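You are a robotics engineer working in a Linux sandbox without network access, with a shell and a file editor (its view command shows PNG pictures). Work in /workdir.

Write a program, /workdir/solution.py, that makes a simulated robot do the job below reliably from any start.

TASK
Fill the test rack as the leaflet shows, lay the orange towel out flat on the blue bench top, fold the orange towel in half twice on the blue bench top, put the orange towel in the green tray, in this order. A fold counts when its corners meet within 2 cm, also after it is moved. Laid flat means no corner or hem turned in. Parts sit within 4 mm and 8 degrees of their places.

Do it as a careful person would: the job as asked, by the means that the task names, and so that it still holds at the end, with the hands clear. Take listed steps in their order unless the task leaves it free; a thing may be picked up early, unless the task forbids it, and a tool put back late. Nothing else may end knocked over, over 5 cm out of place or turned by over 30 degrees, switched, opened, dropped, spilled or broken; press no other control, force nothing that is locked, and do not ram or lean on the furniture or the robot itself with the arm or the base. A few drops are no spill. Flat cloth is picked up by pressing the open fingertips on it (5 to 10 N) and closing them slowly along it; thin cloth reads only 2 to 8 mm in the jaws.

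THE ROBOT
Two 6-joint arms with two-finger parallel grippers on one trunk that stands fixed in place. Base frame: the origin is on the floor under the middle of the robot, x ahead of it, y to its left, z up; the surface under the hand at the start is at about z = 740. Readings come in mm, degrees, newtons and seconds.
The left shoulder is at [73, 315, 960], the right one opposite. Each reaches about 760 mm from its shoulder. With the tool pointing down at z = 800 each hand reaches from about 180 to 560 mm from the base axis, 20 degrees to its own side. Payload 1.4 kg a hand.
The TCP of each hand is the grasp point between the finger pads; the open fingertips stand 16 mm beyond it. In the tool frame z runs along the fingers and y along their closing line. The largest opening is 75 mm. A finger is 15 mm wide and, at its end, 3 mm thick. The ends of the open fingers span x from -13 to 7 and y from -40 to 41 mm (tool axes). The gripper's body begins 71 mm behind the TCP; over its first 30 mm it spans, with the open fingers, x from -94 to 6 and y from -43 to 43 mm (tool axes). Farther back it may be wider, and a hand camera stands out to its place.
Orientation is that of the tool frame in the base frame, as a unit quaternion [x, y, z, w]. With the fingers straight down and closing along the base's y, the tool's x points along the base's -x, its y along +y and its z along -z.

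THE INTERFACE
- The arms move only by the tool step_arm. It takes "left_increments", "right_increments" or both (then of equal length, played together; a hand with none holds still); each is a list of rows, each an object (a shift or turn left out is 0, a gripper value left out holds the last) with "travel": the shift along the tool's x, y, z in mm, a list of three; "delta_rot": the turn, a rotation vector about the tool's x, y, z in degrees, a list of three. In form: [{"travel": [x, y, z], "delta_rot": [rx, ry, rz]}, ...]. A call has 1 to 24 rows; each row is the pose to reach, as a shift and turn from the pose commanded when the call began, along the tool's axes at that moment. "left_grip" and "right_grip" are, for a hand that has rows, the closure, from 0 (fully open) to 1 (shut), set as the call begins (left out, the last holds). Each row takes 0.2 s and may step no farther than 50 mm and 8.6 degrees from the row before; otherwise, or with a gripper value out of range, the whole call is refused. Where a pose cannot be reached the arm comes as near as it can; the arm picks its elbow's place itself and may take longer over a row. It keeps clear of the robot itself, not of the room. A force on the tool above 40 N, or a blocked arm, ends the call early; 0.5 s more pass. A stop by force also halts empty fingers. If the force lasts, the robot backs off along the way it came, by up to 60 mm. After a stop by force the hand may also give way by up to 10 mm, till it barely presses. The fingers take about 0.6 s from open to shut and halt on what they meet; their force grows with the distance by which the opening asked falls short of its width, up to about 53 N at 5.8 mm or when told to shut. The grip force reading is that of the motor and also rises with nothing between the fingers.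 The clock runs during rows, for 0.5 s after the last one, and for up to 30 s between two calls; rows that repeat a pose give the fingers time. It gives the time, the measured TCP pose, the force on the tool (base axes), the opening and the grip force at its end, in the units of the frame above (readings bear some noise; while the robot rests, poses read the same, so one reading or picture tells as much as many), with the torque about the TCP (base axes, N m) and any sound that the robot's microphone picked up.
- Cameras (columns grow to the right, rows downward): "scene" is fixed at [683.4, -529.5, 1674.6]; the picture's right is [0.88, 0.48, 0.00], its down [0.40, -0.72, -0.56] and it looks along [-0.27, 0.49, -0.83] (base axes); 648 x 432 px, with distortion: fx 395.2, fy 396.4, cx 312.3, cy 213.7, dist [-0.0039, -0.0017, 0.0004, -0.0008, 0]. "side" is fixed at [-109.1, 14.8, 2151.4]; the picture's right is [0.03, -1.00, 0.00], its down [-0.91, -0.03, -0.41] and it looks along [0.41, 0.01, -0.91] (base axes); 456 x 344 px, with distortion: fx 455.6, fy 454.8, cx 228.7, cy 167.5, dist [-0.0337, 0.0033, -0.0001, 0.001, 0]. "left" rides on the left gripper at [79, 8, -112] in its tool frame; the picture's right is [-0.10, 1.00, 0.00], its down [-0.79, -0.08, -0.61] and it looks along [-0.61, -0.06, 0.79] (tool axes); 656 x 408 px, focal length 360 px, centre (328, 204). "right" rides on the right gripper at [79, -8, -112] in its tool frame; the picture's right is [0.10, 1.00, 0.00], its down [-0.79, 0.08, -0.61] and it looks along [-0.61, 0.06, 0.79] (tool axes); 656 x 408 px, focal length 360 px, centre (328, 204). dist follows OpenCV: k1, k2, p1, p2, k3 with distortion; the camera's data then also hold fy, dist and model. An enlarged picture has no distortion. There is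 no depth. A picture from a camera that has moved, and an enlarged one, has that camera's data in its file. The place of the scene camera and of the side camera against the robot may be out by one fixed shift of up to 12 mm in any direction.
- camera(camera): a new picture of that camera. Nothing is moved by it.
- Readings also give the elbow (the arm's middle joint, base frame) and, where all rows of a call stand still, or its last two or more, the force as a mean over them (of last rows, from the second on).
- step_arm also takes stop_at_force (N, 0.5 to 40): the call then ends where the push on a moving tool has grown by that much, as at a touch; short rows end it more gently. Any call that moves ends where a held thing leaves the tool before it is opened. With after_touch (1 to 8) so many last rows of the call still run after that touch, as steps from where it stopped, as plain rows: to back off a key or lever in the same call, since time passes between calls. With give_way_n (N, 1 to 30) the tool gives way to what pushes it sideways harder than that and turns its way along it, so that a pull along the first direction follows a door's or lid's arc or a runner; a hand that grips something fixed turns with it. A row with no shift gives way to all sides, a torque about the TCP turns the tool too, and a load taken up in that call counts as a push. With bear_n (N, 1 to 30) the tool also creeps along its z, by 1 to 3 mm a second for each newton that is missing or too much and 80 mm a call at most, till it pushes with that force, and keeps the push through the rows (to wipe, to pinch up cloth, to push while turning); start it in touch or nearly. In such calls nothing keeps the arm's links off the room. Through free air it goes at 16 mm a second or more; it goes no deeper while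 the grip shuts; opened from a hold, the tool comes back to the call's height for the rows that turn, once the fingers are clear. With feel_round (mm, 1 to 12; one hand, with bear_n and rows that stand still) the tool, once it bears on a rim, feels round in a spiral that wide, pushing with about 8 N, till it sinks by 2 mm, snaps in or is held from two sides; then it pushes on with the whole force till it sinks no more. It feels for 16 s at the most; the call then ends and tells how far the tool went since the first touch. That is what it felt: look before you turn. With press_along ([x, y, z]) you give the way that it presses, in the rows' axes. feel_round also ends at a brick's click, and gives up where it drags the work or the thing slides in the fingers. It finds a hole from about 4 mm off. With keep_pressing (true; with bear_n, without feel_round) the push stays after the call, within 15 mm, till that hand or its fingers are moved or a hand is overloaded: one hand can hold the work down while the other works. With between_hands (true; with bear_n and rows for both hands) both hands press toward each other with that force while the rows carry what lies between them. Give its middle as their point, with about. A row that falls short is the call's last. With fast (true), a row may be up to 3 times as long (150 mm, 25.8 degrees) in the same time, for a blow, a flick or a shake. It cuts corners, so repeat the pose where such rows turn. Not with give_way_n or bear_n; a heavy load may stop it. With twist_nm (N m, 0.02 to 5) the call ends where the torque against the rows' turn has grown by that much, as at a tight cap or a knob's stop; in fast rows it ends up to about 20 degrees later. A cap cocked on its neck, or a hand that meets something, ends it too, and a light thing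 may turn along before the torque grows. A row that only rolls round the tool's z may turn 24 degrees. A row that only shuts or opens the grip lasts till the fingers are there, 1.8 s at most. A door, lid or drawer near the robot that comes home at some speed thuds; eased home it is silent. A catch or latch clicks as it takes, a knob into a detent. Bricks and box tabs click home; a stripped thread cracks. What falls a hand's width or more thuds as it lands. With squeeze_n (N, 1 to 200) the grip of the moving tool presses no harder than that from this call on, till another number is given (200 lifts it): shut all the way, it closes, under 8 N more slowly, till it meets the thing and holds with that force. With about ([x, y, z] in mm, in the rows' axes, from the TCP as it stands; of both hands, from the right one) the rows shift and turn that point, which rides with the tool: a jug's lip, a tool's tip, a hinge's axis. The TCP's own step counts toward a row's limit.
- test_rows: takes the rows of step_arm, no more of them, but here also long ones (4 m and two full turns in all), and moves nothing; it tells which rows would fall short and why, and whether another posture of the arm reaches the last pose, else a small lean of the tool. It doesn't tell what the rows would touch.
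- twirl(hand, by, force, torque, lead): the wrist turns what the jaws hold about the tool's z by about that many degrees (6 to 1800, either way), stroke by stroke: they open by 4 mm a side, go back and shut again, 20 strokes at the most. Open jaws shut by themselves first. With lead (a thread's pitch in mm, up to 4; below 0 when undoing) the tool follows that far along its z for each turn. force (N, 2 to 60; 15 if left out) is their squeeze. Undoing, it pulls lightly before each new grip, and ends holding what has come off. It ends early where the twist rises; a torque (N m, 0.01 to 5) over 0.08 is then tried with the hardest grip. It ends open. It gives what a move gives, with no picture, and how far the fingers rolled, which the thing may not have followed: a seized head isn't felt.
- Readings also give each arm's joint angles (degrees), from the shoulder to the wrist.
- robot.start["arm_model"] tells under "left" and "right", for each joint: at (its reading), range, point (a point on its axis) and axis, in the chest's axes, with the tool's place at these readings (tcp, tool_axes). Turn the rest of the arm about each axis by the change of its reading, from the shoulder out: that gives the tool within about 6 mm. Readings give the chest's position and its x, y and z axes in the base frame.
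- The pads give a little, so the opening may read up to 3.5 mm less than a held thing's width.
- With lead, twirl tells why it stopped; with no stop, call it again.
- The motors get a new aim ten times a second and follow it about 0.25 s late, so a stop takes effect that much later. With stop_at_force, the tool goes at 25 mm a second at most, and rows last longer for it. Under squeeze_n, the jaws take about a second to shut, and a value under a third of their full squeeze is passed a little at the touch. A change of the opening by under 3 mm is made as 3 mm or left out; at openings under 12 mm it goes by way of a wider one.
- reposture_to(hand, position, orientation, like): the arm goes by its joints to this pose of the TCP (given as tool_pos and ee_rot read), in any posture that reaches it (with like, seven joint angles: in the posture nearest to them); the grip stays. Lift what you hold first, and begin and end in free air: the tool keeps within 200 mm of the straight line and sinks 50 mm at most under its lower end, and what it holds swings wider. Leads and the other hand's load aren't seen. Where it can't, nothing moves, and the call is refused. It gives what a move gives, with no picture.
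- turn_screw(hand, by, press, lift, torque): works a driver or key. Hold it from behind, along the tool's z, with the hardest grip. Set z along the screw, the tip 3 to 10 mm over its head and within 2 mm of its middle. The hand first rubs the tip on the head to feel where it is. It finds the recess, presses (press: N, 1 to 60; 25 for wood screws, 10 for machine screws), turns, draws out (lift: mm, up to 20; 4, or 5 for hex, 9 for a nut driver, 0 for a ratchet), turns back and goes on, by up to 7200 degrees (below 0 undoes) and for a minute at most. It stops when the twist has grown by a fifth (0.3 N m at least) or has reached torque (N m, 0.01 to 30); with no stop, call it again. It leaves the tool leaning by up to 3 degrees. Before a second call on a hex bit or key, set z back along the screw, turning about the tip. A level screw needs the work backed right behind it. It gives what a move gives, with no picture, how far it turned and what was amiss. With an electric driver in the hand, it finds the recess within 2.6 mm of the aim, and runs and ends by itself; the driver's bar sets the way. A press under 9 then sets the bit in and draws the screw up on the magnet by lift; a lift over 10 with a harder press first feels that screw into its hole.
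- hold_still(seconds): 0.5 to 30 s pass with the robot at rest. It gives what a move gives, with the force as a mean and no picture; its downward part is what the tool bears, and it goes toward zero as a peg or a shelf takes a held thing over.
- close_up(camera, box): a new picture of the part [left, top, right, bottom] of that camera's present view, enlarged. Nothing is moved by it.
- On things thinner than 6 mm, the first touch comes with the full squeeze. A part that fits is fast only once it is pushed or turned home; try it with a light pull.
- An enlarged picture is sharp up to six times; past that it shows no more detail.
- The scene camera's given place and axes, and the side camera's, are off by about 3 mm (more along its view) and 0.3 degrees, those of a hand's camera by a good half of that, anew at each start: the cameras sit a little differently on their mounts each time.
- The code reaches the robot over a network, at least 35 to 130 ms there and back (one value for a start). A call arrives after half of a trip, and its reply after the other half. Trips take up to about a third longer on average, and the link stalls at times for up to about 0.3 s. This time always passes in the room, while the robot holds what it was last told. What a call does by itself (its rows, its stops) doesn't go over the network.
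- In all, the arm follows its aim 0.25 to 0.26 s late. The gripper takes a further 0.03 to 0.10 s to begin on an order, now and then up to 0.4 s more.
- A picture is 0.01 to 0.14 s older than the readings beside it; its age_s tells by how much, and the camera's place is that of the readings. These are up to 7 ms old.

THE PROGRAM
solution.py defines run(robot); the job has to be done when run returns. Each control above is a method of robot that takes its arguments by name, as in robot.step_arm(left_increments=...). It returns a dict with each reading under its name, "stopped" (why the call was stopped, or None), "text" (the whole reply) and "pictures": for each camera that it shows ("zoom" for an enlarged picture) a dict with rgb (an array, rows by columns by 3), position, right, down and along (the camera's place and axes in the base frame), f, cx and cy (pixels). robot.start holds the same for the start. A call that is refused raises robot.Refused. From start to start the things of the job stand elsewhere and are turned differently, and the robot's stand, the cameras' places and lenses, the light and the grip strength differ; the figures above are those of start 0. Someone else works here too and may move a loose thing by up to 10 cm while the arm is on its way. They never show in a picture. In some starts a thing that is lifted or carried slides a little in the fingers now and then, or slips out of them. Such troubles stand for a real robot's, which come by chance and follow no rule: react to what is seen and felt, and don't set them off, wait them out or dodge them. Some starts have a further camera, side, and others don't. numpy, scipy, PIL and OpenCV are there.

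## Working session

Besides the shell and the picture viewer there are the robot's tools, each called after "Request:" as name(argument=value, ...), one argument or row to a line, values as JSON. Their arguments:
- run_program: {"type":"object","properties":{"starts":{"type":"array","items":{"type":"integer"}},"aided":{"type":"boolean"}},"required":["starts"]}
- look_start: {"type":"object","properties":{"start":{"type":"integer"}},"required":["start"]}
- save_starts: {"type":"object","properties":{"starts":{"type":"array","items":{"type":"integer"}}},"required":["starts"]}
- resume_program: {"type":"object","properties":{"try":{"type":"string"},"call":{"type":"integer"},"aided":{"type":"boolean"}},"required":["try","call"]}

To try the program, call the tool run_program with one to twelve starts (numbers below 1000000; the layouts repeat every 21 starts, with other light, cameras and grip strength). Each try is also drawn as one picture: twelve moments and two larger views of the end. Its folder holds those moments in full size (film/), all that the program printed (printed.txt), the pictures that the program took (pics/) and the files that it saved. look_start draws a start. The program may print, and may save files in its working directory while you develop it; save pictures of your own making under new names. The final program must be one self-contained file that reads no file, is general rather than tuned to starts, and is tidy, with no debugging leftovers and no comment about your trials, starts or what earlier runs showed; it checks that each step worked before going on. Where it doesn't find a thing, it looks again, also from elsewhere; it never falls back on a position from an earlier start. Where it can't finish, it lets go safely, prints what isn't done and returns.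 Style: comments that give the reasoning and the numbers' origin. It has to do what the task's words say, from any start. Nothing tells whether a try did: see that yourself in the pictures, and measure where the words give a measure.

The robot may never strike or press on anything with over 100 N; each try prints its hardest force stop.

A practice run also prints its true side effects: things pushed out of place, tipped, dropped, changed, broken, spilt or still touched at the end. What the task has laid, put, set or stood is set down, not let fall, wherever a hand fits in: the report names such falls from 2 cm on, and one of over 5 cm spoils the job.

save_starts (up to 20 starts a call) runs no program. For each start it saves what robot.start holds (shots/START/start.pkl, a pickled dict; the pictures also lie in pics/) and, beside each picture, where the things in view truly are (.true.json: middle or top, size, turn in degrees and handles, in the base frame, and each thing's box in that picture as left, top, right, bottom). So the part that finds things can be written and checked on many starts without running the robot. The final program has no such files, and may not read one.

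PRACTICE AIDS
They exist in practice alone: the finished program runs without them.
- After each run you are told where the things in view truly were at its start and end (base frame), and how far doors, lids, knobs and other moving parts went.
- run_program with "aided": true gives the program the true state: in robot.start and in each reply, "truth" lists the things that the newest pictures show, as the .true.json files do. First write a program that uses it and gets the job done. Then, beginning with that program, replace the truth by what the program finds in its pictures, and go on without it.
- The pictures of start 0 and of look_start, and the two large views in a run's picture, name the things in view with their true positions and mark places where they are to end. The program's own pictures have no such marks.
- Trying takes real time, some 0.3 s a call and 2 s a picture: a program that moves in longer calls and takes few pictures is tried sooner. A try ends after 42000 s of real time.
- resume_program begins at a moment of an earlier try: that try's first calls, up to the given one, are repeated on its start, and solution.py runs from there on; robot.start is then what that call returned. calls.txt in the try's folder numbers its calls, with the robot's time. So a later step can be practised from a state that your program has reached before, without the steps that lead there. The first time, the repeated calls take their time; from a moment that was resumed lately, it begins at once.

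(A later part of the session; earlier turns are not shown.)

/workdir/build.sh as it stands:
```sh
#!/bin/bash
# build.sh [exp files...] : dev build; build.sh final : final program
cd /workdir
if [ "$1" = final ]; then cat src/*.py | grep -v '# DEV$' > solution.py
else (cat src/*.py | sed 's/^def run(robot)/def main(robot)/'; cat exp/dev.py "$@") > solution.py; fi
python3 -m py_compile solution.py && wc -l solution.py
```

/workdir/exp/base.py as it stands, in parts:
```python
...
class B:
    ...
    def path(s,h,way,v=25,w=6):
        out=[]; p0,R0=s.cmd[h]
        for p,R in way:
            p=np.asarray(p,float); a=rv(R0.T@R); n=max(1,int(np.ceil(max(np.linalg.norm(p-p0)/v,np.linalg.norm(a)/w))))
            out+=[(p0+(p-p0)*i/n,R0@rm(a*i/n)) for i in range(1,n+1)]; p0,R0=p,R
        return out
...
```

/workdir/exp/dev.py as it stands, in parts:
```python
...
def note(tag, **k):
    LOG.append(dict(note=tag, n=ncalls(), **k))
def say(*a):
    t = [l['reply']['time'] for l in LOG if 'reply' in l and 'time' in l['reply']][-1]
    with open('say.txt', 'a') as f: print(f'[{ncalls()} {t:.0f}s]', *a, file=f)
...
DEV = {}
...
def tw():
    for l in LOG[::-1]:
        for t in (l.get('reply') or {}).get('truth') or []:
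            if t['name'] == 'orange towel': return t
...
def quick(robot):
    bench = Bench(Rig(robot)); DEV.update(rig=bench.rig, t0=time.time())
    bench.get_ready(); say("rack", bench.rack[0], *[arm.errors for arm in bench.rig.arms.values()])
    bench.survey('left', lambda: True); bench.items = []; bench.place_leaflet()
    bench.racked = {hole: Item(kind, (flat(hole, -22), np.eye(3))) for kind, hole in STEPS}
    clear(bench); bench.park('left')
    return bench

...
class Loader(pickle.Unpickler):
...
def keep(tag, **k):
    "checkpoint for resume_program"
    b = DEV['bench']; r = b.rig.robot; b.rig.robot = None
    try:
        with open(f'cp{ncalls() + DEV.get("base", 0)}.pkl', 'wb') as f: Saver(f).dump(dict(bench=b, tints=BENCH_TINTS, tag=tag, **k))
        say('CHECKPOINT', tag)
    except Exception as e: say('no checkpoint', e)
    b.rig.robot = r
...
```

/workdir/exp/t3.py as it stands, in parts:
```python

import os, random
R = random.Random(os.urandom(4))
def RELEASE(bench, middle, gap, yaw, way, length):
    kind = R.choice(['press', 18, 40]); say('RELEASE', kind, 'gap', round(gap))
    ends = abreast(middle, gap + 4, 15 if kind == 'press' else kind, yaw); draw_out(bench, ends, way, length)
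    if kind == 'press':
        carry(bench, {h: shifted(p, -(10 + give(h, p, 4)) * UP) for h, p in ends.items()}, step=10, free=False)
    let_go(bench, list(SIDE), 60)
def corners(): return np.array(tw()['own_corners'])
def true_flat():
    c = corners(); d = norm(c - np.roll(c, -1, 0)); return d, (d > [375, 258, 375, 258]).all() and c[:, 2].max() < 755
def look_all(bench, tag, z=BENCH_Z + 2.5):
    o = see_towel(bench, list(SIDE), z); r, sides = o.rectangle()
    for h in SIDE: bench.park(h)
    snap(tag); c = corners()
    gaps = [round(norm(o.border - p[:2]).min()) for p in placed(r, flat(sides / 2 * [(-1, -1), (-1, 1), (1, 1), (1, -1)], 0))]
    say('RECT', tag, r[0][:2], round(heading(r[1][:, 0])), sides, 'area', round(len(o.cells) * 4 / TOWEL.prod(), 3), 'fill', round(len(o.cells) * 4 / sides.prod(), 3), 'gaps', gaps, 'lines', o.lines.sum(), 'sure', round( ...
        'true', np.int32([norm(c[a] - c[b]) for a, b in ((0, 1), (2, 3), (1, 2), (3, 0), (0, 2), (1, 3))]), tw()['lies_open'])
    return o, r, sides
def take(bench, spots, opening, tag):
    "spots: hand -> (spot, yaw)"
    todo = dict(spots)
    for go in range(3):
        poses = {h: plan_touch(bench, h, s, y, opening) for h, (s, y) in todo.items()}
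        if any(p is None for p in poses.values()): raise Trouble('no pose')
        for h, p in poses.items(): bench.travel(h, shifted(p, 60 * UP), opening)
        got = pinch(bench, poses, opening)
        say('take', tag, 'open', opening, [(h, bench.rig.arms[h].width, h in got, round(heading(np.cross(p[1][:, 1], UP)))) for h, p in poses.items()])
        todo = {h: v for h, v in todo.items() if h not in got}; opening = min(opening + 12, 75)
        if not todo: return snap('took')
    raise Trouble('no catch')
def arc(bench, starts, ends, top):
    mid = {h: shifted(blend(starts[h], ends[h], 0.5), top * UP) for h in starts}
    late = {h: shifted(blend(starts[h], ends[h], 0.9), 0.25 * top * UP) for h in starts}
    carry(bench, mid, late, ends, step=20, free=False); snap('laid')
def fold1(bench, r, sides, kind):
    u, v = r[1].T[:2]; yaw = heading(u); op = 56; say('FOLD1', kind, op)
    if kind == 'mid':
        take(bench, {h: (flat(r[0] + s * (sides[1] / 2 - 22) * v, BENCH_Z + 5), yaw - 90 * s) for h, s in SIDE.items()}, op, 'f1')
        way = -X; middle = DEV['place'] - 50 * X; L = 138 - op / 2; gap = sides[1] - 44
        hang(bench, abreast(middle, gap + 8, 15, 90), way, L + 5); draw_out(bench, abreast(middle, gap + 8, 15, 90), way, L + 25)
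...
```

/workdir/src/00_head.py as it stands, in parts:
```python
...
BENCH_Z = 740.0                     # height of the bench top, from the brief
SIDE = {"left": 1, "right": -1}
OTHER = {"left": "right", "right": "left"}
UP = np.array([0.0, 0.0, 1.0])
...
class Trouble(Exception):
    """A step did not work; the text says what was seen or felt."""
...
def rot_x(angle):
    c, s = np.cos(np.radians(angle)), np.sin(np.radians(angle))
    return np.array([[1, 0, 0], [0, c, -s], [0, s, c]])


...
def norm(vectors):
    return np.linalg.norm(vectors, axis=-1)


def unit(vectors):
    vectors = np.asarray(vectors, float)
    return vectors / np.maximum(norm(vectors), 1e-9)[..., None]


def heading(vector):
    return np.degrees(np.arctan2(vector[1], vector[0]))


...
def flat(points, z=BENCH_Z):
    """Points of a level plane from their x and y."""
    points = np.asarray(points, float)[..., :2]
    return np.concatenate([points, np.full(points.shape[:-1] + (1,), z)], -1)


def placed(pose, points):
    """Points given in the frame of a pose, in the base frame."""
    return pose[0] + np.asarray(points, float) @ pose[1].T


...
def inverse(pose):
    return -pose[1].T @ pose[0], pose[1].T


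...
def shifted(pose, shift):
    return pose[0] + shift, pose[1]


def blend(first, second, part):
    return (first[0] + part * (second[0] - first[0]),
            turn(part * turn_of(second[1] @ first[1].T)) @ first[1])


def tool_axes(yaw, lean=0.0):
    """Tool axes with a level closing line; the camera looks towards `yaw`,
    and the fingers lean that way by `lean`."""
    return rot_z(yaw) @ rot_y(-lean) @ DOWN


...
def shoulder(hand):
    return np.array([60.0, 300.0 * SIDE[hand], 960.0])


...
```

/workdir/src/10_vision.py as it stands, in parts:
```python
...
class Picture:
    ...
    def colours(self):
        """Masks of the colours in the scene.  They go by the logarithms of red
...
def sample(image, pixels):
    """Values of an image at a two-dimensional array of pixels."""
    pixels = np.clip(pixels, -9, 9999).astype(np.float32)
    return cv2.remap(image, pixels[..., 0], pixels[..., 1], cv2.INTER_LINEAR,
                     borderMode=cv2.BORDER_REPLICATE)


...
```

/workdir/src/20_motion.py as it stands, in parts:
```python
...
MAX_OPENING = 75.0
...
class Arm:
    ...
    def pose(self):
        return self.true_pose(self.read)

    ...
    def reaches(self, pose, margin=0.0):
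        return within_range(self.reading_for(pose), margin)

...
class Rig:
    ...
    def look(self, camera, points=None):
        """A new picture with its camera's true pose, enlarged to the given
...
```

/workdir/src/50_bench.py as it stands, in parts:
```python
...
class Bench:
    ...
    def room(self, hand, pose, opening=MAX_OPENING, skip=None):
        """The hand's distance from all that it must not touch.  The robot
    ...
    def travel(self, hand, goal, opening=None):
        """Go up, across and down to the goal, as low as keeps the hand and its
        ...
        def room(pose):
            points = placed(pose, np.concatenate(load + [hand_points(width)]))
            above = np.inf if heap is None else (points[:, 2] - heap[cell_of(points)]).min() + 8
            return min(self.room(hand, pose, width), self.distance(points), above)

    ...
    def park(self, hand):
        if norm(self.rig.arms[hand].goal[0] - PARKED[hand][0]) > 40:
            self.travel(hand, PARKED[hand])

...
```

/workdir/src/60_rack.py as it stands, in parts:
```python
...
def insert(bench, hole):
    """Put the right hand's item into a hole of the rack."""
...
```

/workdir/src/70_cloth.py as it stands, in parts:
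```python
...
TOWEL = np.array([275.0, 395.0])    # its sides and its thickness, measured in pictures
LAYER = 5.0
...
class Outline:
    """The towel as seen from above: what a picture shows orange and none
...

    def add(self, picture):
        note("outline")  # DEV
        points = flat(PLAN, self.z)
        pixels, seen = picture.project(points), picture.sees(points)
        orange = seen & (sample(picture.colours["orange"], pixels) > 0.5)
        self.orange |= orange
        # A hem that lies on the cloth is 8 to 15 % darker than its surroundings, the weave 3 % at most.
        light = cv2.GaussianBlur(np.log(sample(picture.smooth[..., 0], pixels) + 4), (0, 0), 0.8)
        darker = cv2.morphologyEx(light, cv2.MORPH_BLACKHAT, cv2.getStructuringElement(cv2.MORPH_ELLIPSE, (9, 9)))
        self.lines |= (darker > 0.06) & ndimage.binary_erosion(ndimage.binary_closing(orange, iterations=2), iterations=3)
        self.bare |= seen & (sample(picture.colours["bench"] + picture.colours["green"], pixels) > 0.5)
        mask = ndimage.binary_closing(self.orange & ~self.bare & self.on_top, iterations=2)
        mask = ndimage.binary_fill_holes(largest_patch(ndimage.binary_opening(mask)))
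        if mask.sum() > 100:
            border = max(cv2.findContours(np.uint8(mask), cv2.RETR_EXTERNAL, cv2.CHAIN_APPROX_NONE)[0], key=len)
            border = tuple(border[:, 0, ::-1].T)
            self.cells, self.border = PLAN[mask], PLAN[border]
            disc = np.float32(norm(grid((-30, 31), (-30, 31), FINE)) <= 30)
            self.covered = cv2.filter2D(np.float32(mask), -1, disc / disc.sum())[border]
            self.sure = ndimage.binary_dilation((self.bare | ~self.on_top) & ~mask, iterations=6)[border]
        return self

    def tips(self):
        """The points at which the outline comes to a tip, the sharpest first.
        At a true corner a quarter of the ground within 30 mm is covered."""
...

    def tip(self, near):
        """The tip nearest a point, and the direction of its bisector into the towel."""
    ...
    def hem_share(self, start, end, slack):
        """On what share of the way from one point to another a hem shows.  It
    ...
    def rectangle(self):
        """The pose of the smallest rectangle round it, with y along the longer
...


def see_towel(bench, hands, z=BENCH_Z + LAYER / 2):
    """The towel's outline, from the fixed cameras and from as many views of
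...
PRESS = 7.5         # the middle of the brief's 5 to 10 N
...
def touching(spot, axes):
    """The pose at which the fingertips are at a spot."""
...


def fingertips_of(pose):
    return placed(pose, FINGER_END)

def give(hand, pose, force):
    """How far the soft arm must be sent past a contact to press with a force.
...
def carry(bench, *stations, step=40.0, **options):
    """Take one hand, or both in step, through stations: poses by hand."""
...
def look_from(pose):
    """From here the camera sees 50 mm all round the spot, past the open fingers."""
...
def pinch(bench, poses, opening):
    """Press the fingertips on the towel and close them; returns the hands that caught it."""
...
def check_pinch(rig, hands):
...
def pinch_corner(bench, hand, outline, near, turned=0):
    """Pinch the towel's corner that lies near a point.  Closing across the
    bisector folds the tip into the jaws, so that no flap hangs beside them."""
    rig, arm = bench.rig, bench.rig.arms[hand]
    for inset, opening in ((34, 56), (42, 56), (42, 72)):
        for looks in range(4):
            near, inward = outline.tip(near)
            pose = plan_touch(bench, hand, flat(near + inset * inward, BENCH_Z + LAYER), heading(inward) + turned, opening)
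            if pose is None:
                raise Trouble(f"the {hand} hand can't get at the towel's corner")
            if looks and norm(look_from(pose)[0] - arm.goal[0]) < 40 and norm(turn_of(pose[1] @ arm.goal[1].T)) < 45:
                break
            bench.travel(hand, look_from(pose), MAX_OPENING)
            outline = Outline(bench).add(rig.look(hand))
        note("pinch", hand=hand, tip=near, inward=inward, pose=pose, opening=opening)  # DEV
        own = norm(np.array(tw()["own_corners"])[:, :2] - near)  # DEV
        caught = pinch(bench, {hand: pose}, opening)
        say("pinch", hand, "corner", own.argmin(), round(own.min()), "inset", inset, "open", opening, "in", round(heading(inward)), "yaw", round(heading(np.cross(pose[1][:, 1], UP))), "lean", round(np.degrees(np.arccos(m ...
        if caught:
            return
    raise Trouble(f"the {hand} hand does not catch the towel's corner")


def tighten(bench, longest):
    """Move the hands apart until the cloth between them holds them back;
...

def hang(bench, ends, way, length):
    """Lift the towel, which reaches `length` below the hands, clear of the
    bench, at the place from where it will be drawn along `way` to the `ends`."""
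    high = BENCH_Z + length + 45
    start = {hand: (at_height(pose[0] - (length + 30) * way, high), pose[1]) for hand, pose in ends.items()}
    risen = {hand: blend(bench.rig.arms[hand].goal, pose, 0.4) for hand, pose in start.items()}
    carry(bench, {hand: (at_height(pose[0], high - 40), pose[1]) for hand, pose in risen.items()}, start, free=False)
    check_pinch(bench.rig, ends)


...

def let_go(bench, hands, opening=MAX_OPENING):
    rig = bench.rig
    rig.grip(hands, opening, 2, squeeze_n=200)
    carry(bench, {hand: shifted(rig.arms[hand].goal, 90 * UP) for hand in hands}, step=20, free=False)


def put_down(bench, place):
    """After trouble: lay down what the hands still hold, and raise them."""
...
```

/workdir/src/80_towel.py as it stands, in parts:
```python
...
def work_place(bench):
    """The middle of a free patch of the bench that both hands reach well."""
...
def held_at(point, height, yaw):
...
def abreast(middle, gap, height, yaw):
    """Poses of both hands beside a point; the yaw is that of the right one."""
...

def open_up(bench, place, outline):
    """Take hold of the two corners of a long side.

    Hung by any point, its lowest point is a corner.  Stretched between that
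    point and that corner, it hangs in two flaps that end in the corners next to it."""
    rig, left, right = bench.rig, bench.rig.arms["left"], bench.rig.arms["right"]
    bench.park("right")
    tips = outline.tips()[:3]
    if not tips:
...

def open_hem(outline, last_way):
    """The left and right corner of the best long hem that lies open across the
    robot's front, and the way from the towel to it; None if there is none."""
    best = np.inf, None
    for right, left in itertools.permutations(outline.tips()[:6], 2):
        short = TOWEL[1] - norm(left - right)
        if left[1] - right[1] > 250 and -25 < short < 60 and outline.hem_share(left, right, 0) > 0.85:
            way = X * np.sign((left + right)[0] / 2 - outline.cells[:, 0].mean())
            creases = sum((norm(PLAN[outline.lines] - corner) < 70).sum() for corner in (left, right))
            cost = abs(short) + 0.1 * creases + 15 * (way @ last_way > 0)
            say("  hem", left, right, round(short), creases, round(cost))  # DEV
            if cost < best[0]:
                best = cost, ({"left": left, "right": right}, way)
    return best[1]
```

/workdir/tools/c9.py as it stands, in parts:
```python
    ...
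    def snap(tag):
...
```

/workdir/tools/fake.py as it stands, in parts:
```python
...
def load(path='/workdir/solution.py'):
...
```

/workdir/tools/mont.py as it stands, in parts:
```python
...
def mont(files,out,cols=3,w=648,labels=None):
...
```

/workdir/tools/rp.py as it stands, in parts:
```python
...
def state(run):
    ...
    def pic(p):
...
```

View /workdir/v/p.png

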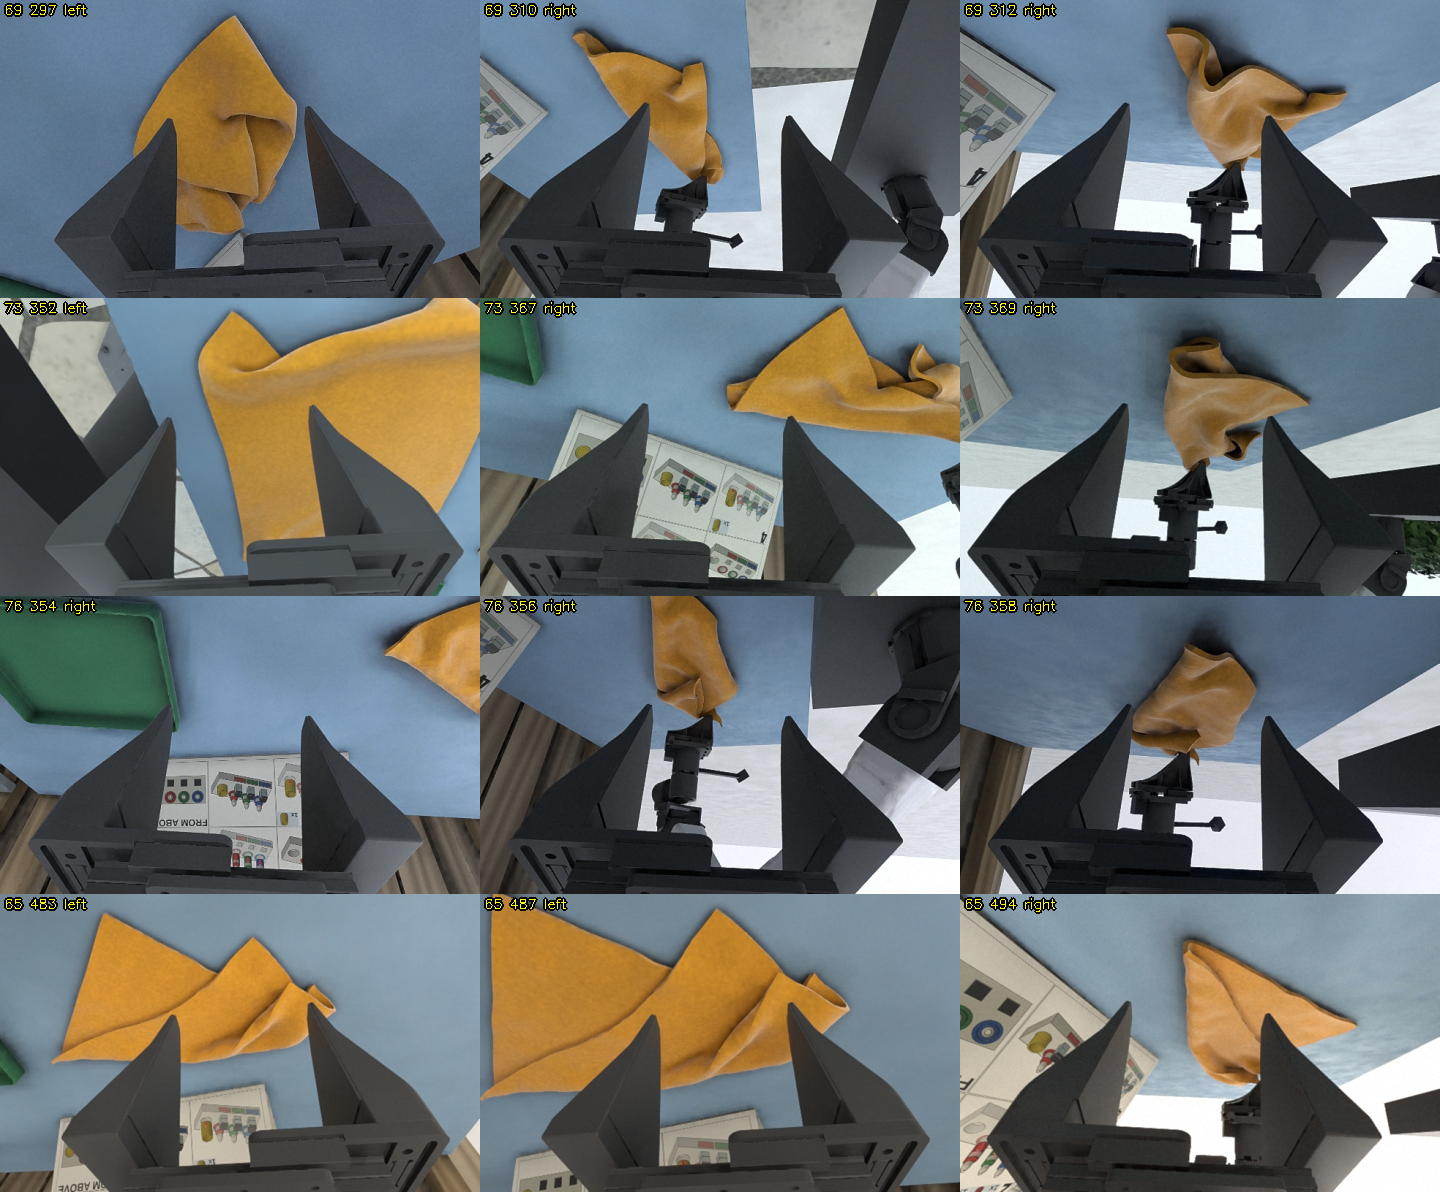

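```bash
cd /workdir; sed -n 1,92p src/10_vision.py; python - <<'E'
import sys,glob; sys.path.insert(0,'/workdir/tools')
from d8 import *
ims=[];lab=[]
for s,n in (('69',312),('73',369),('76',358),('65',494)):
    run='015_start'+s; S,L,rig,P,pic,_=state(run); S.note=lambda *a,**k:0
    b=S.Loader(open(sorted(glob.glob(f'runs/{run}/cp*.pkl'))[0],'rb')).load()['bench']
    q=pic([p for p in P if p['n']==n][0]); o=S.Outline(b).add(q)
    print(s,len(o.cells),o.covered.min(),o.sure.mean(),o.tips(),o.border[o.covered.argmin()],q.pose[0])
    ims.append(np.uint8(np.dstack([q.colours['bench'],q.hidden*.5,q.colours['orange']])*255)); lab.append(s)
mont(ims,'v/p.png',4,400,lab)
E
```

```text
# ---------------------------------------------------------------- pictures

BENCH_TINTS = {}    # the bench's colour in each camera, from its first picture


class Picture:
    """A picture without distortion and the pose of its camera (axes: right,
    down, along)."""

    def __init__(self, camera, data):
        self.camera = camera
        self.focal = np.array([data["f"], data.get("fy", data["f"])], float)
        self.centre = np.array([data["cx"], data["cy"]], float)
        self.rgb = np.ascontiguousarray(data["rgb"], np.uint8)
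        if np.any(data.get("dist", 0)):
            matrix = np.diag([*self.focal, 1.0])
            matrix[:2, 2] = self.centre
            self.rgb = cv2.undistort(self.rgb, matrix, np.asarray(data["dist"], float))
        self.size = np.array(self.rgb.shape[1::-1])
        axes = np.array([data["right"], data["down"], data["along"]], float).T
        self.read_pose = np.array(data["position"], float), turn(turn_of(axes))
        self.pose = self.read_pose
        self.hidden = np.zeros(self.rgb.shape[:2], np.uint8)    # by the hand's own parts

    def project(self, points, pose=None):
        position, axes = pose or self.pose
        local = (np.asarray(points, float) - position) @ axes
        return local[..., :2] / np.maximum(local[..., 2:], 1.0) * self.focal + self.centre

    def rays(self, pixels):
        return flat((np.asarray(pixels, float) - self.centre) / self.focal, 1.0) @ self.pose[1].T

    def on_plane(self, pixels, z=BENCH_Z):
        """Where the pixels' rays meet a level plane (far off if they rise)."""
        rays = self.rays(pixels)
        return self.pose[0] + rays * (z - self.pose[0][2]) / np.minimum(rays[..., 2:], -0.02)

    def shows(self, pixels, margin=2):
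        return np.all((pixels >= margin) & (pixels <= self.size - 1 - margin), axis=-1)

    def sees(self, points):
        """Which of a two-dimensional array of points are in plain view."""
        pixels = self.project(points)
        return self.shows(pixels) & (sample(self.hidden, pixels) == 0)

    def pixel_size(self, point):
        return norm(point - self.pose[0]) / self.focal[0]

    def copy(self):
        twin = copy.copy(self)
        twin.hidden = self.hidden.copy()
        return twin

    def hide(self, points, margin, pose=None):
        """Mark the view as blocked by a convex thing; the margin is in degrees."""
        hull = cv2.convexHull(np.int32(np.clip(self.project(points, pose), -9999, 9999)))
        cv2.fillConvexPoly(self.hidden, hull, 255)
        cv2.polylines(self.hidden, [hull], True, 255, int(2 * self.focal[0] * np.radians(margin)) + 1)

    def smooth(self):
        return cv2.GaussianBlur(self.rgb.astype(np.float32), (0, 0), 0.8)

    def colours(self):
        """Masks of the colours in the scene.  They go by the logarithms of red
        and of blue over green, and of green itself, each against the bench's;
        that takes out the camera's cast and exposure.  The limits lie half way
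        between the values measured on the things."""
        logs = np.log(self.smooth + 4)
        tints = np.dstack([logs[..., 0] - logs[..., 1], logs[..., 2] - logs[..., 1], logs[..., 1]])
        plain = tints[::3, ::3][self.hidden[::3, ::3] == 0]
        if self.camera not in BENCH_TINTS:
            within_reach = flat(grid((250, 650), (-500, 600), 10))
            seen = sample(tints, self.project(within_reach))[self.sees(within_reach)]
            blueness = seen[:, 1] - seen[:, 0]
            BENCH_TINTS[self.camera] = np.median(seen[blueness >= np.percentile(blueness, 60)], 0)
        alike = norm(plain[:, :2] - BENCH_TINTS[self.camera][:2]) < 0.07
        bench = np.median(plain[alike], 0) if alike.mean() > 0.05 else BENCH_TINTS[self.camera]
        red, blue, light = np.moveaxis(tints - bench, -1, 0)
        grey = np.hypot(red - 0.19, blue + 0.12) < 0.17
        masks = {"bench": (np.hypot(red, blue) < 0.1) & (light > -0.6),
                 "blue": blue - red > 0.45,
                 "green": (red < -0.25) & (blue < -0.2),
                 "red": (red > 0.7) & (blue > -0.6),
                 "yellow": (blue < -0.7) & (red > 0) & (red < 0.39),
                 "orange": (blue < -0.6) & (red >= 0.39),
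                 "dark": grey & (light < -0.5),
                 "white": grey & (red - blue > 0.2) & (light > -0.1)}
        return {name: (mask & (self.hidden == 0)).astype(np.float32) for name, mask in masks.items()}


69 4519 0.18476729 0.035269709543568464 [array([378., 110.])] [496. 134.] [ 539.1 -144.6  875.2]
73 1750 0.09873061 0.20679886685552407 [array([290., 430.]), array([250., 536.])] [328. 432.] [546.1 -90.5 870.8]
76 5757 0.23131171 0.15848214285714285 [array([370., 844.]), array([376., 774.])] [370. 844.] [351.9  76.1 871.1]
65 4644 0.28208745 0.10344827586206896 [array([558., 274.])] [538. 268.] [ 512.7 -157.7  899.8]
```

View /workdir/v/p.png

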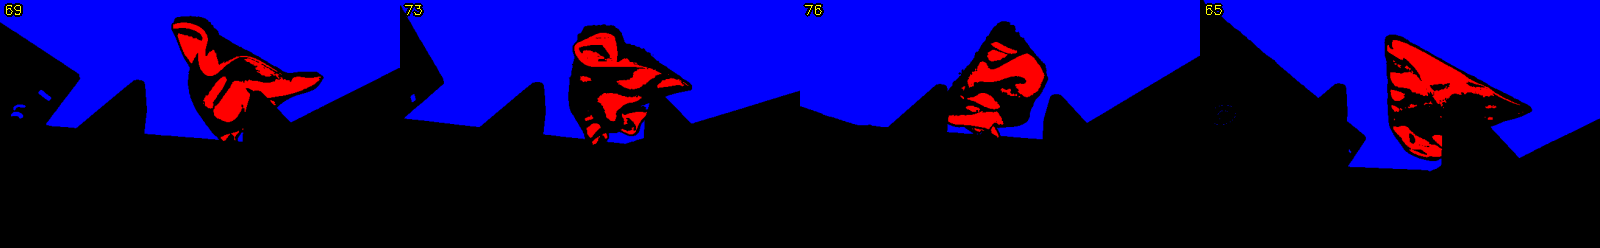

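```bash
cd /workdir; python - <<'E'
import sys,glob; sys.path.insert(0,'/workdir/tools')
from d8 import *
ims=[];lab=[]
for s,n in (('69',312),('73',369),('76',358),('65',494)):
    run='015_start'+s; S,L,rig,P,pic,_=state(run); S.note=lambda *a,**k:0
    q=pic([p for p in P if p['n']==n][0]); logs=np.log(q.smooth+4); t=np.dstack([logs[...,0]-logs[...,1],logs[...,2]-logs[...,1],logs[...,1]]); t=t-np.median(t[q.colours['bench']>0],0)
    red,blue=t[...,0],t[...,1]; m=(red-blue>0.3)&(q.hidden==0); l,k=S.ndimage.label(m); m=S.ndimage.binary_erosion(l==np.bincount(l[q.colours['orange']>0]).argmax(),iterations=3)
    print(s,np.percentile(red[m],[.5,5,50]).round(2).tolist(),np.percentile(blue[m],[99.5,95,50]).round(2).tolist(),np.percentile((red-blue)[m],[.5,5,50]).round(2).tolist())
    ims.append(cv2.applyColorMap(np.uint8(np.clip((red-blue)/1.2,0,1)*255),cv2.COLORMAP_JET)); lab.append(s)
    ims.append(np.uint8(np.dstack([q.colours['bench'],q.hidden*.001,(red>.35)&(red-blue>.62)])*255)); lab.append(s)
mont(ims,'v/p.png',4,400,lab)
E
```

```text
69 [0.17, 0.18, 0.46] [-0.13, -0.14, -0.56] [0.31, 0.32, 1.02]
73 [0.17, 0.18, 0.46] [-0.13, -0.14, -0.53] [0.31, 0.32, 0.98]
76 [0.17, 0.17, 0.46] [-0.11, -0.14, -0.53] [0.31, 0.32, 0.99]
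65 [0.38, 0.4, 0.44] [-0.42, -0.48, -0.6] [0.81, 0.89, 1.04]
```

View /workdir/v/p.png

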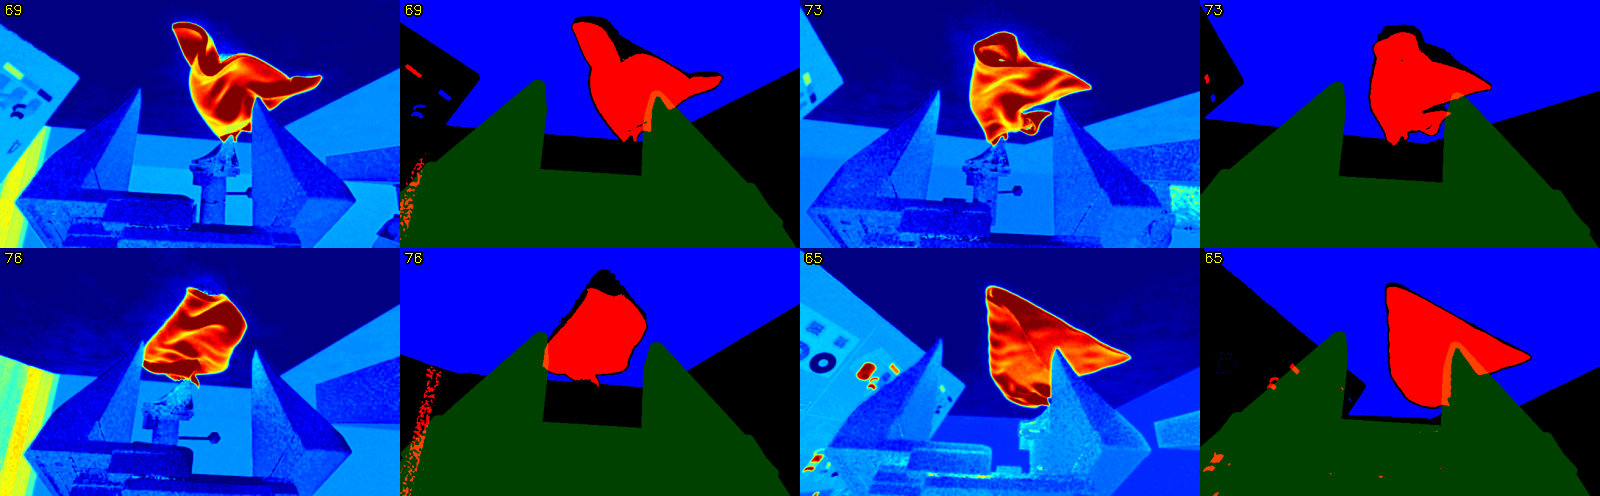

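```bash
cd /workdir; grep -n '"orange"' src/*.py | cut -c1-160; python - <<'E'
import re
p='src/10_vision.py'; s=open(p).read()
s=s.replace('''                 "orange": (blue < -0.6) & (red >= 0.39),''','''                 "orange": (blue < -0.25) & (red >= 0.37) & (red + blue < 0.3),     # pale where seen at a flat angle''')
open(p,'w').write(s)
p='src/70_cloth.py'; s=open(p).read()
s=s.replace('''    def add(self, picture):
        note("outline")  # DEV
''','''    def add(self, picture, in_the_open=False):
        """Take in a picture.  `in_the_open` says that nothing stands between
        its camera and the towel, so that shadows count as bare too."""
        note("outline")  # DEV
''')
s=s.replace('''        self.bare |= seen & (sample(picture.colours["bench"] + picture.colours["green"], pixels) > 0.5)
''','''        bare = ~orange if in_the_open else sample(picture.colours["bench"] + picture.colours["green"], pixels) > 0.5
        self.bare |= seen & bare
''')
s=s.replace('outline = Outline(bench).add(rig.look(hand))','outline = Outline(bench).add(rig.look(hand), in_the_open=True)')
a=s.index('def hang('); b=s.index('def let_go(')
s=s[:a]+'''def behind(pose, way, back, height):
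    """The pose moved back against the way, with its fingertips at a height."""
    return touching(flat(fingertips_of(pose) - back * way, BENCH_Z + height), pose[1])


def hang(bench, ends, way, length, run, step=40.0):
    """Lift the towel, which reaches `length` below the hands, clear of the
    bench, at the place from where it will be drawn along `way` to the `ends`."""
    start = {hand: behind(pose, way, run, length + 30) for hand, pose in ends.items()}
    risen = {hand: blend(bench.rig.arms[hand].goal, pose, 0.3) for hand, pose in start.items()}
    carry(bench, {hand: behind(pose, way, 0, length) for hand, pose in risen.items()}, start, step=step, free=False)
    check_pinch(bench.rig, ends)


def draw_out(bench, ends, way, length, run):
    """Lower the hanging towel and draw it along `way`, so that it trails behind
    the hands.  They sink slowly at first: slack would let the hem turn under."""
    def station(pose, part):
        low = fingertips_of(pose)[2] - BENCH_Z
        return behind(pose, way, (run - 30) * (1 - part), length - (length - low) * part * (0.35 + 0.65 * part))

    snap("hang")  # DEV
    parts = np.linspace(0, 1, int(np.hypot(run, length) / 22))
    carry(bench, *({hand: station(pose, part) for hand, pose in ends.items()} for part in parts), step=30, free=False)
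    check_pinch(bench.rig, ends)
    snap("laid")  # DEV


'''+s[b:]
open(p,'w').write(s)
p='src/80_towel.py'; s=open(p).read()
a=s.index('def open_up('); b=s.index('def open_hem(')
s=s[:a]+'''def open_up(bench, place, outline, keeper):
    """Take hold of the two corners of a long side; one hand keeps what it takes first.

    Hung by any point, its lowest point is a corner.  Stretched between that
    point and that corner, it hangs in two flaps that end in the corners next to it."""
    arms, taker, side = bench.rig.arms, OTHER[keeper], SIDE[keeper]
    bench.park(taker)
    tips = outline.tips()[:4]
    if not tips:
        raise Trouble("no corner of the towel shows")
    pinch_corner(bench, keeper, outline, min(tips, key=lambda tip: tip[0] - side * tip[1]))
    # The lowest corner comes down as far over as a hand that high can reach: 590 mm.
    x, length, run = place[0] - 20, norm(TOWEL) - 35, 340
    over = min(np.sqrt(590 ** 2 - (x - shoulder(keeper)[0]) ** 2) - shoulder("left")[1], 190 - side * place[1])
    ends = {keeper: held_at([x, side * (run - over)], 170, -30 * side)}
    hang(bench, ends, side * Y, length, run)
    draw_out(bench, ends, side * Y, length, run)
    outline = see_towel(bench, [taker])
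    pinch_corner(bench, taker, outline, outline.border[norm(outline.border - ends[keeper][0][:2]).argmax()])
    gap = norm(fingertips_of(arms[keeper].goal) - fingertips_of(arms[taker].goal))
    middle = place + [TOWEL[0] / 2 - 20, 35, 0]
    hang(bench, abreast(middle, gap - 40, 25, 60), X, 225, 260)
    gap = tighten(bench, norm(TOWEL) - 55)
    draw_out(bench, abreast(middle, gap, 25, 60), X, 225, 260)
    let_go(bench, [taker])
    # Only the upper flap's corner will do; the upper flap would hang over the other's hem.
    outline, held = see_towel(bench, [taker]), fingertips_of(arms[keeper].pose)[:2]
    tips = [tip for tip in outline.tips() if tip[0] < held[0] - 70 and abs(norm(tip - held) - TOWEL[1] + 50) < 70]
    shares = [outline.hem_share(tip, held, 50) for tip in tips]
    say("tips", [(np.int32(tip).tolist(), round(norm(tip - held)), round(float(outline.hem_share(tip, held, 50)), 2)) for tip in outline.tips()])  # DEV
    if max(shares, default=0) < 0.75:
        raise Trouble("no long hem of the towel lies open")
    pinch_corner(bench, taker, outline, tips[np.argmax(shares)])


def lay_flat(bench, place, way):
    """Lay the towel by the corners of a long side, which end up ahead on the
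    way.  Let go 40 mm up, they open out as they sink; lower, their pleats stay."""
    middle, length, yaw = place + (TOWEL[0] / 2 - 35) * way, TOWEL[0] - 25, -45 * way[0]
    hang(bench, abreast(middle, TOWEL[1] - 115, 40, yaw), way, length, length + 40)
    gap = tighten(bench, TOWEL[1] - 20)
    say("lay", round(gap))  # DEV
    draw_out(bench, abreast(middle, gap + 4, 40, yaw), way, length, length + 40)
    let_go(bench, list(SIDE), 60)


'''+s[b:]
s=s.replace('-25 < short < 60 and','-25 < short < 30 and')
open(p,'w').write(s)
open('src/85_fold.py','w').write('''# ------------------------------------------------------------------ folding

def steady_poses(bench, hand, spots, yaws, tilt=0.0):
    """Poses with the fingertips at some spots, all with the same least lean that
    reaches them: a change of lean on the way would twist the towel."""
    arm = bench.rig.arms[hand]
    for lean in range(0, 45, 2):
        poses = [touching(spot, rot_x(tilt) @ tool_axes(yaw, lean)) for spot, yaw in zip(spots, yaws)]
        needed = poses + [shifted(poses[0], -give(hand, poses[0], PRESS) * UP), look_from(poses[0])]
        if all(arm.reaches(pose, 1.5) for pose in needed):
            return poses
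    raise Trouble(f"the {hand} hand can't reach the towel where it lies")


def look_at_spot(bench, hand, pose, z, back=100):
    """The towel's outline as a hand sees it from just before a pinch.  What
    is left of the hand's errors is then the same in the look and the pinch."""
    bench.travel(hand, shifted(pose, -back * pose[1][:, 2]), MAX_OPENING)
    return Outline(bench, z).add(bench.rig.look(hand), in_the_open=True)


def box_corners(pose, sides):
    """Near left, far left, far right and near right."""
    return placed(pose, flat(sides / 2 * [(-1, 1), (1, 1), (1, -1), (-1, -1)], 0))[:, :2]


def fold_lengthwise(bench, place, outline, lead, height):
    """Lift the flat towel by the middles of its short hems and lay it down
    with the fold ahead.  Its own weight then brings the corners together."""
    corners, poses, ends = box_corners(*outline.rectangle()), {}, {}
    end_x = place[0] + 20
    for (hand, side), (near, far) in zip(SIDE.items(), (corners[[0, 1]], corners[[3, 2]])):
        view = outline
        for looks in range(2):
            near, far = view.tip(near)[0], view.tip(far)[0]
            along = unit(far - near)
            middle = (near + far) / 2 - lead / 2 * along
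            hem = view.border[norm(view.border - middle) < 60]
            hem = hem[abs((hem - middle) @ along).argmin()]
            inward = side * along[::-1] * [1, -1]
            spot = middle + ((hem - middle) @ inward + 22) * inward
            poses[hand], ends[hand] = steady_poses(
                bench, hand, [flat(spot, BENCH_Z + LAYER), flat([end_x, spot[1] + 2 * side], BENCH_Z + height)],
                [heading(inward), -90 * side])
            if not looks:
                view = look_at_spot(bench, hand, poses[hand], BENCH_Z + LAYER / 2)
        say("hem", hand, near, far, "spot", spot, "true", np.int32(tw()["own_corners"]).tolist())  # DEV
    if len(pinch(bench, poses, 56)) < 2:
        raise Trouble("the hands do not catch the towel's hems")
    after_pinch(bench, poses)  # DEV
    hang(bench, ends, X, 115, 180, step=20)
    draw_out(bench, ends, X, 115, 180)
    let_go(bench, list(SIDE), 56)


def packet_place(bench, place, x):
    """Where the second fold is to lie: as far right as the left hand reaches upright."""
    reach = np.sqrt(470 ** 2 - (x - shoulder("left")[0]) ** 2)
    return np.array([x, max(shoulder("left")[1] - reach, place[1] - 150)])


def fold_across(bench, place, outline, lead, off, opening):
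    """Lift the strip by its middle and lay it down with the fold to the right."""
    bench.park("right")
    for looks in range(2):
        box, sides = outline.rectangle()
        spot = placed(box, np.array([-off, lead / 2, 0]))
        pose, end = steady_poses(
            bench, "left", [flat(spot, BENCH_Z + 2 * LAYER), flat(packet_place(bench, place, spot[0]), BENCH_Z + 25)],
            [heading(box[1][:, 0]), 0])
        if not looks:
            outline = look_at_spot(bench, "left", pose, BENCH_Z + LAYER, 170)
    say("strip", box[0], sides, "spot", spot, "true", np.int32(tw()["own_corners"]).tolist())  # DEV
    if not pinch(bench, {"left": pose}, opening):
        raise Trouble("the left hand does not catch the folded towel")
    after_pinch(bench, ["left"])  # DEV
    hang(bench, {"left": end}, -Y, 170, 300, step=25)
    draw_out(bench, {"left": end}, -Y, 170, 300)
    let_go(bench, ["left"], opening)


def move_packet(bench, outline, target, height, run, tilt, opening, outside):
    """Take the packet by its second fold, with one finger on the bench beyond it
    so that all layers are caught, and lay it down with the fold at the target."""
    bench.park("left")
    for looks in range(2):
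        box, sides = outline.rectangle()
        local = placed(inverse(box), flat(outline.border))
        fold = local[abs(local[:, 0]) < 12, 1].min()
        spot = placed(box, np.array([0, fold - outside + opening / 2 * np.cos(np.radians(tilt)), 0]))
        pose, end = steady_poses(
            bench, "right", [flat(spot, BENCH_Z + opening / 2 * np.sin(np.radians(tilt))), flat(target, BENCH_Z + height)],
            [heading(box[1][:, 0]), 0], tilt)
        if not looks:
            outline = look_at_spot(bench, "right", pose, BENCH_Z + 2 * LAYER, 150)
    say("packet", box[0], sides, "spot", spot)  # DEV
    if not pinch(bench, {"right": pose}, opening):
        raise Trouble("the right hand does not catch the folded towel")
    after_pinch(bench, ["right"])  # DEV
    carry(bench, {"right": behind(pose, -Y, 60, 130)}, {"right": behind(pose, -Y, 110, 230)}, step=25, free=False)
    carry(bench, {"right": behind(end, -Y, run, 215)}, step=25, free=False)
    draw_out(bench, {"right": end}, -Y, 185, run)
    let_go(bench, ["right"], 45)
''')
open('exp/t4.py','w').write('''
import os, random
R = random.Random(os.urandom(4))
def corners(): return np.array(tw()['own_corners'])
def pairs():
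    c = corners(); return 'pairs', [np.int32((c[a] - c[b])[:2]).tolist() for a, b in ((0, 3), (1, 2), (0, 1), (3, 2))]
def true_flat():
    c = corners(); d = norm(c - np.roll(c, -1, 0)); return (d > [368, 255, 368, 255]).all() and c[:, 2].max() < 765 and tw()['lies_open'] >= 0.93
def look_all(bench, tag, z=BENCH_Z + 2.5):
    o = see_towel(bench, list(SIDE), z); r, sides = o.rectangle(); note('look-' + tag)
    for h in SIDE: bench.park(h)
    snap(tag); c = corners()
    say('RECT', tag, r[0][:2], round(heading(r[1][:, 0])), sides, 'area', round(len(o.cells) * 4 / TOWEL.prod(), 3), 'true', np.int32(norm(c - np.roll(c, -1, 0))), tw()['lies_open'], *(pairs() if tag != 'flat' else ()))
    return o
def after_pinch(bench, hands):
    for h in hands: bench.rig.look(h); note('pinched')
    snap('took')
def peek(bench, hand, point, yaws, tag):
    for yaw in yaws:
        for lean in (20, 28, 36):
            pose = shifted(touching(flat(point), tool_axes(yaw, lean)), 0); pose = shifted(pose, -70 * pose[1][:, 2] + 25 * UP)
            if bench.rig.arms[hand].reaches(pose, 2) and bench.room(hand, pose) > 10:
                bench.travel(hand, pose, 75); bench.rig.look(hand); note('peek-' + tag); break
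def late(): return time.time() - DEV['t0'] > DEV['limit']
def trouble(t): say('TROUBLE', t if isinstance(t, Trouble) else traceback.format_exc()[-600:])
def spread(bench, place):
    o = see_towel(bench, list(SIDE)); way = 0 * X; lays = fails = 0; keeper = 'left'
    while not late():
        try:
            hem = open_hem(o, way) if lays < 3 and len(o.cells) * 4 > 0.7 * TOWEL.prod() else None
            if hem:
                pair, way = hem; say('REFINE', way); lays += 1
                for h in SIDE: pinch_corner(bench, h, o, pair[h], 180 * (way[0] > 0))
            else:
                say('OPEN', keeper); lays = 0; open_up(bench, place, o, keeper); way = -X; keeper = OTHER[keeper]; fails = 0
            lay_flat(bench, place, way)
        except Exception as t:
            trouble(t); put_down(bench, place); fails += 1
            if fails % 2 == 0: keeper = OTHER[keeper]
        o = look_all(bench, 'flat')
        if true_flat(): keep('flat'); return o
def within(idx, lim): return all(norm(np.array(pairs()[1][k], float)) < lim for k in idx)
def folds(bench, place, o):
    height = R.choice([15, 25]); say('FOLD1', height)
    fold_lengthwise(bench, place, o, 20, height); o = look_all(bench, 'fold1', BENCH_Z + 5); keep('fold1')
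    c = box_corners(*o.rectangle()); peek(bench, 'left', c[0], [-30], 'fold1'); bench.park('left'); peek(bench, 'right', c[3], [30], 'fold1')
    if not within((0, 1), 45): return
    off, op = R.choice([0, 15]), R.choice([56, 70]); say('FOLD2', off, op)
    fold_across(bench, place, o, 0, off, op); o = look_all(bench, 'fold2', BENCH_Z + 10); keep('fold2')
    for go in range(2):
        box = o.rectangle(); peek(bench, 'left', box_corners(*box)[0], [-45, -10], 'fold2')
        if not within(range(4), 60): return
        tilt, op = R.choice([15, 30]), R.choice([56, 70]); say('MOVE', go, tilt, op)
        if go == 0:
            move_packet(bench, o, packet_place(bench, place, box[0][0][0]), 28, 260, tilt, op, 8); o = look_all(bench, 'moved', BENCH_Z + 10)
        else:
            t = bench.tray.mean(0); DEV['mid'] = t + [0, 100, 60]
            move_packet(bench, o, t[:2] - [0, 87], 34, 270, tilt, op, 8); o = look_all(bench, 'tray', BENCH_Z + 14)
            peek(bench, 'right', box_corners(*o.rectangle())[0], [0, -30], 'tray')
            if late(): return
            pose, = steady_poses(bench, 'right', [flat(t, BENCH_Z + 20)], [0]); bench.travel('right', look_from(pose), 75)
            pinch(bench, {'right': pose}, 60); ends = {'right': held_at(place, 30, 30)}
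            hang(bench, ends, Y, 260, 100); draw_out(bench, ends, Y, 260, 100); let_go(bench, ['right'])
def towel(bench):
    place = work_place(bench); DEV['place'] = place; say('place', place)
    while not late():
        DEV['mid'] = place + 60 * UP
        try:
            o = spread(bench, place)
            if o: folds(bench, place, o)
        except Exception as t:
            trouble(t); put_down(bench, place)
def main(robot):
    bench = quick(robot); DEV.update(bench=bench, limit=3600)
    keep('racked'); towel(bench)
''')
E
./build.sh exp/t4.py; cat tools/fake.py | head -70
```

```text
src/10_vision.py:87:                 "orange": (blue < -0.6) & (red >= 0.39),
src/50_bench.py:65:        self.towel = (self.towel | on_map(picture, "orange")) & ~on_map(picture, "bench")
src/70_cloth.py:29:        orange = seen & (sample(picture.colours["orange"], pixels) > 0.5)
2223 solution.py
# smoke test: fake.py START  (kinematic robot, stale pictures)
import sys,os,importlib.util,numpy as np
sys.path.insert(0,'/workdir/tools')
import u
from scipy.spatial.transform import Rotation as Ro
def load(path='/workdir/solution.py'):
    spec=importlib.util.spec_from_file_location('sol',path); S=importlib.util.module_from_spec(spec); spec.loader.exec_module(S); return S
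class Fake:
    class Refused(Exception): pass
    def __init__(s,i,S):
        s.S=S; s.start=u.start(i); s.start['truth']=u.truth(i); s.t=0; s.n=0
        s.p={h:(np.array(s.start[h+'_tool_pos']),Ro.from_quat(s.start[h+'_ee_rot']).as_matrix()) for h in ('left','right')}
        s.m={h:S.compose(S.inverse(s.p[h]),S.Picture(h,s.start['pictures'][h]).read_pose) for h in s.p}; s.w={h:75. for h in s.p}
    def rep(s):
        r=dict(time=s.t,stopped=None,text='',pictures={})
        for h,(p,R) in s.p.items(): r.update({h+'_tool_pos':p.tolist(),h+'_ee_rot':Ro.from_matrix(R).as_quat().tolist(),h+'_grip_width':s.w[h],h+'_ft_force':[0,0,0],h+'_gripper_force':0})
        return r
    def reposture_to(s,hand,position,orientation,like=None):
        s.p[hand]=(np.array(position),Ro.from_quat(orientation).as_matrix()); s.t+=1.5; return s.rep()
    def step_arm(s,**k):
        for h in s.p:
            rows=k.get(h+'_increments')
            if not rows: continue
            assert 1<=len(rows)<=24; p0,R0=s.p[h]; a,b=np.zeros(3),np.eye(3)
            for r in rows:
                t,R=np.array(r['travel']),Ro.from_rotvec(r['delta_rot'],degrees=True).as_matrix()
                assert np.linalg.norm(t-a)<=50 and np.degrees(Ro.from_matrix(R@b.T).magnitude())<=8.6; a,b=t,R
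            s.p[h]=(p0+R0@a,R0@b); n=len(rows)
            if h+'_grip' in k: assert 0<=k[h+'_grip']<=1; s.w[h]=75*(1-k[h+'_grip'])
        s.t+=.2*n+.6; return s.rep()
    def pic(s,c):
        d=dict(s.start['pictures'][c])
        if c in s.p:
            p,R=s.S.compose(s.p[c],s.m[c]); d.update(position=p,right=R[:,0],down=R[:,1],along=R[:,2])
        return d
    def camera(s,camera): return dict(pictures={camera:s.pic(camera)},text='')
    def close_up(s,camera,box): return dict(pictures={'zoom':s.pic(camera)},text='')
    def hold_still(s,seconds): s.t+=seconds; return s.rep()
if __name__=='__main__':
    S=load(); os.makedirs('/tmp/fake',exist_ok=True); os.chdir('/tmp/fake')
    if os.path.exists('say.txt'): os.remove('say.txt')
    f=Fake(int(sys.argv[1]),S); S.run(f); print('time',f.t,'calls',S.ncalls())
```

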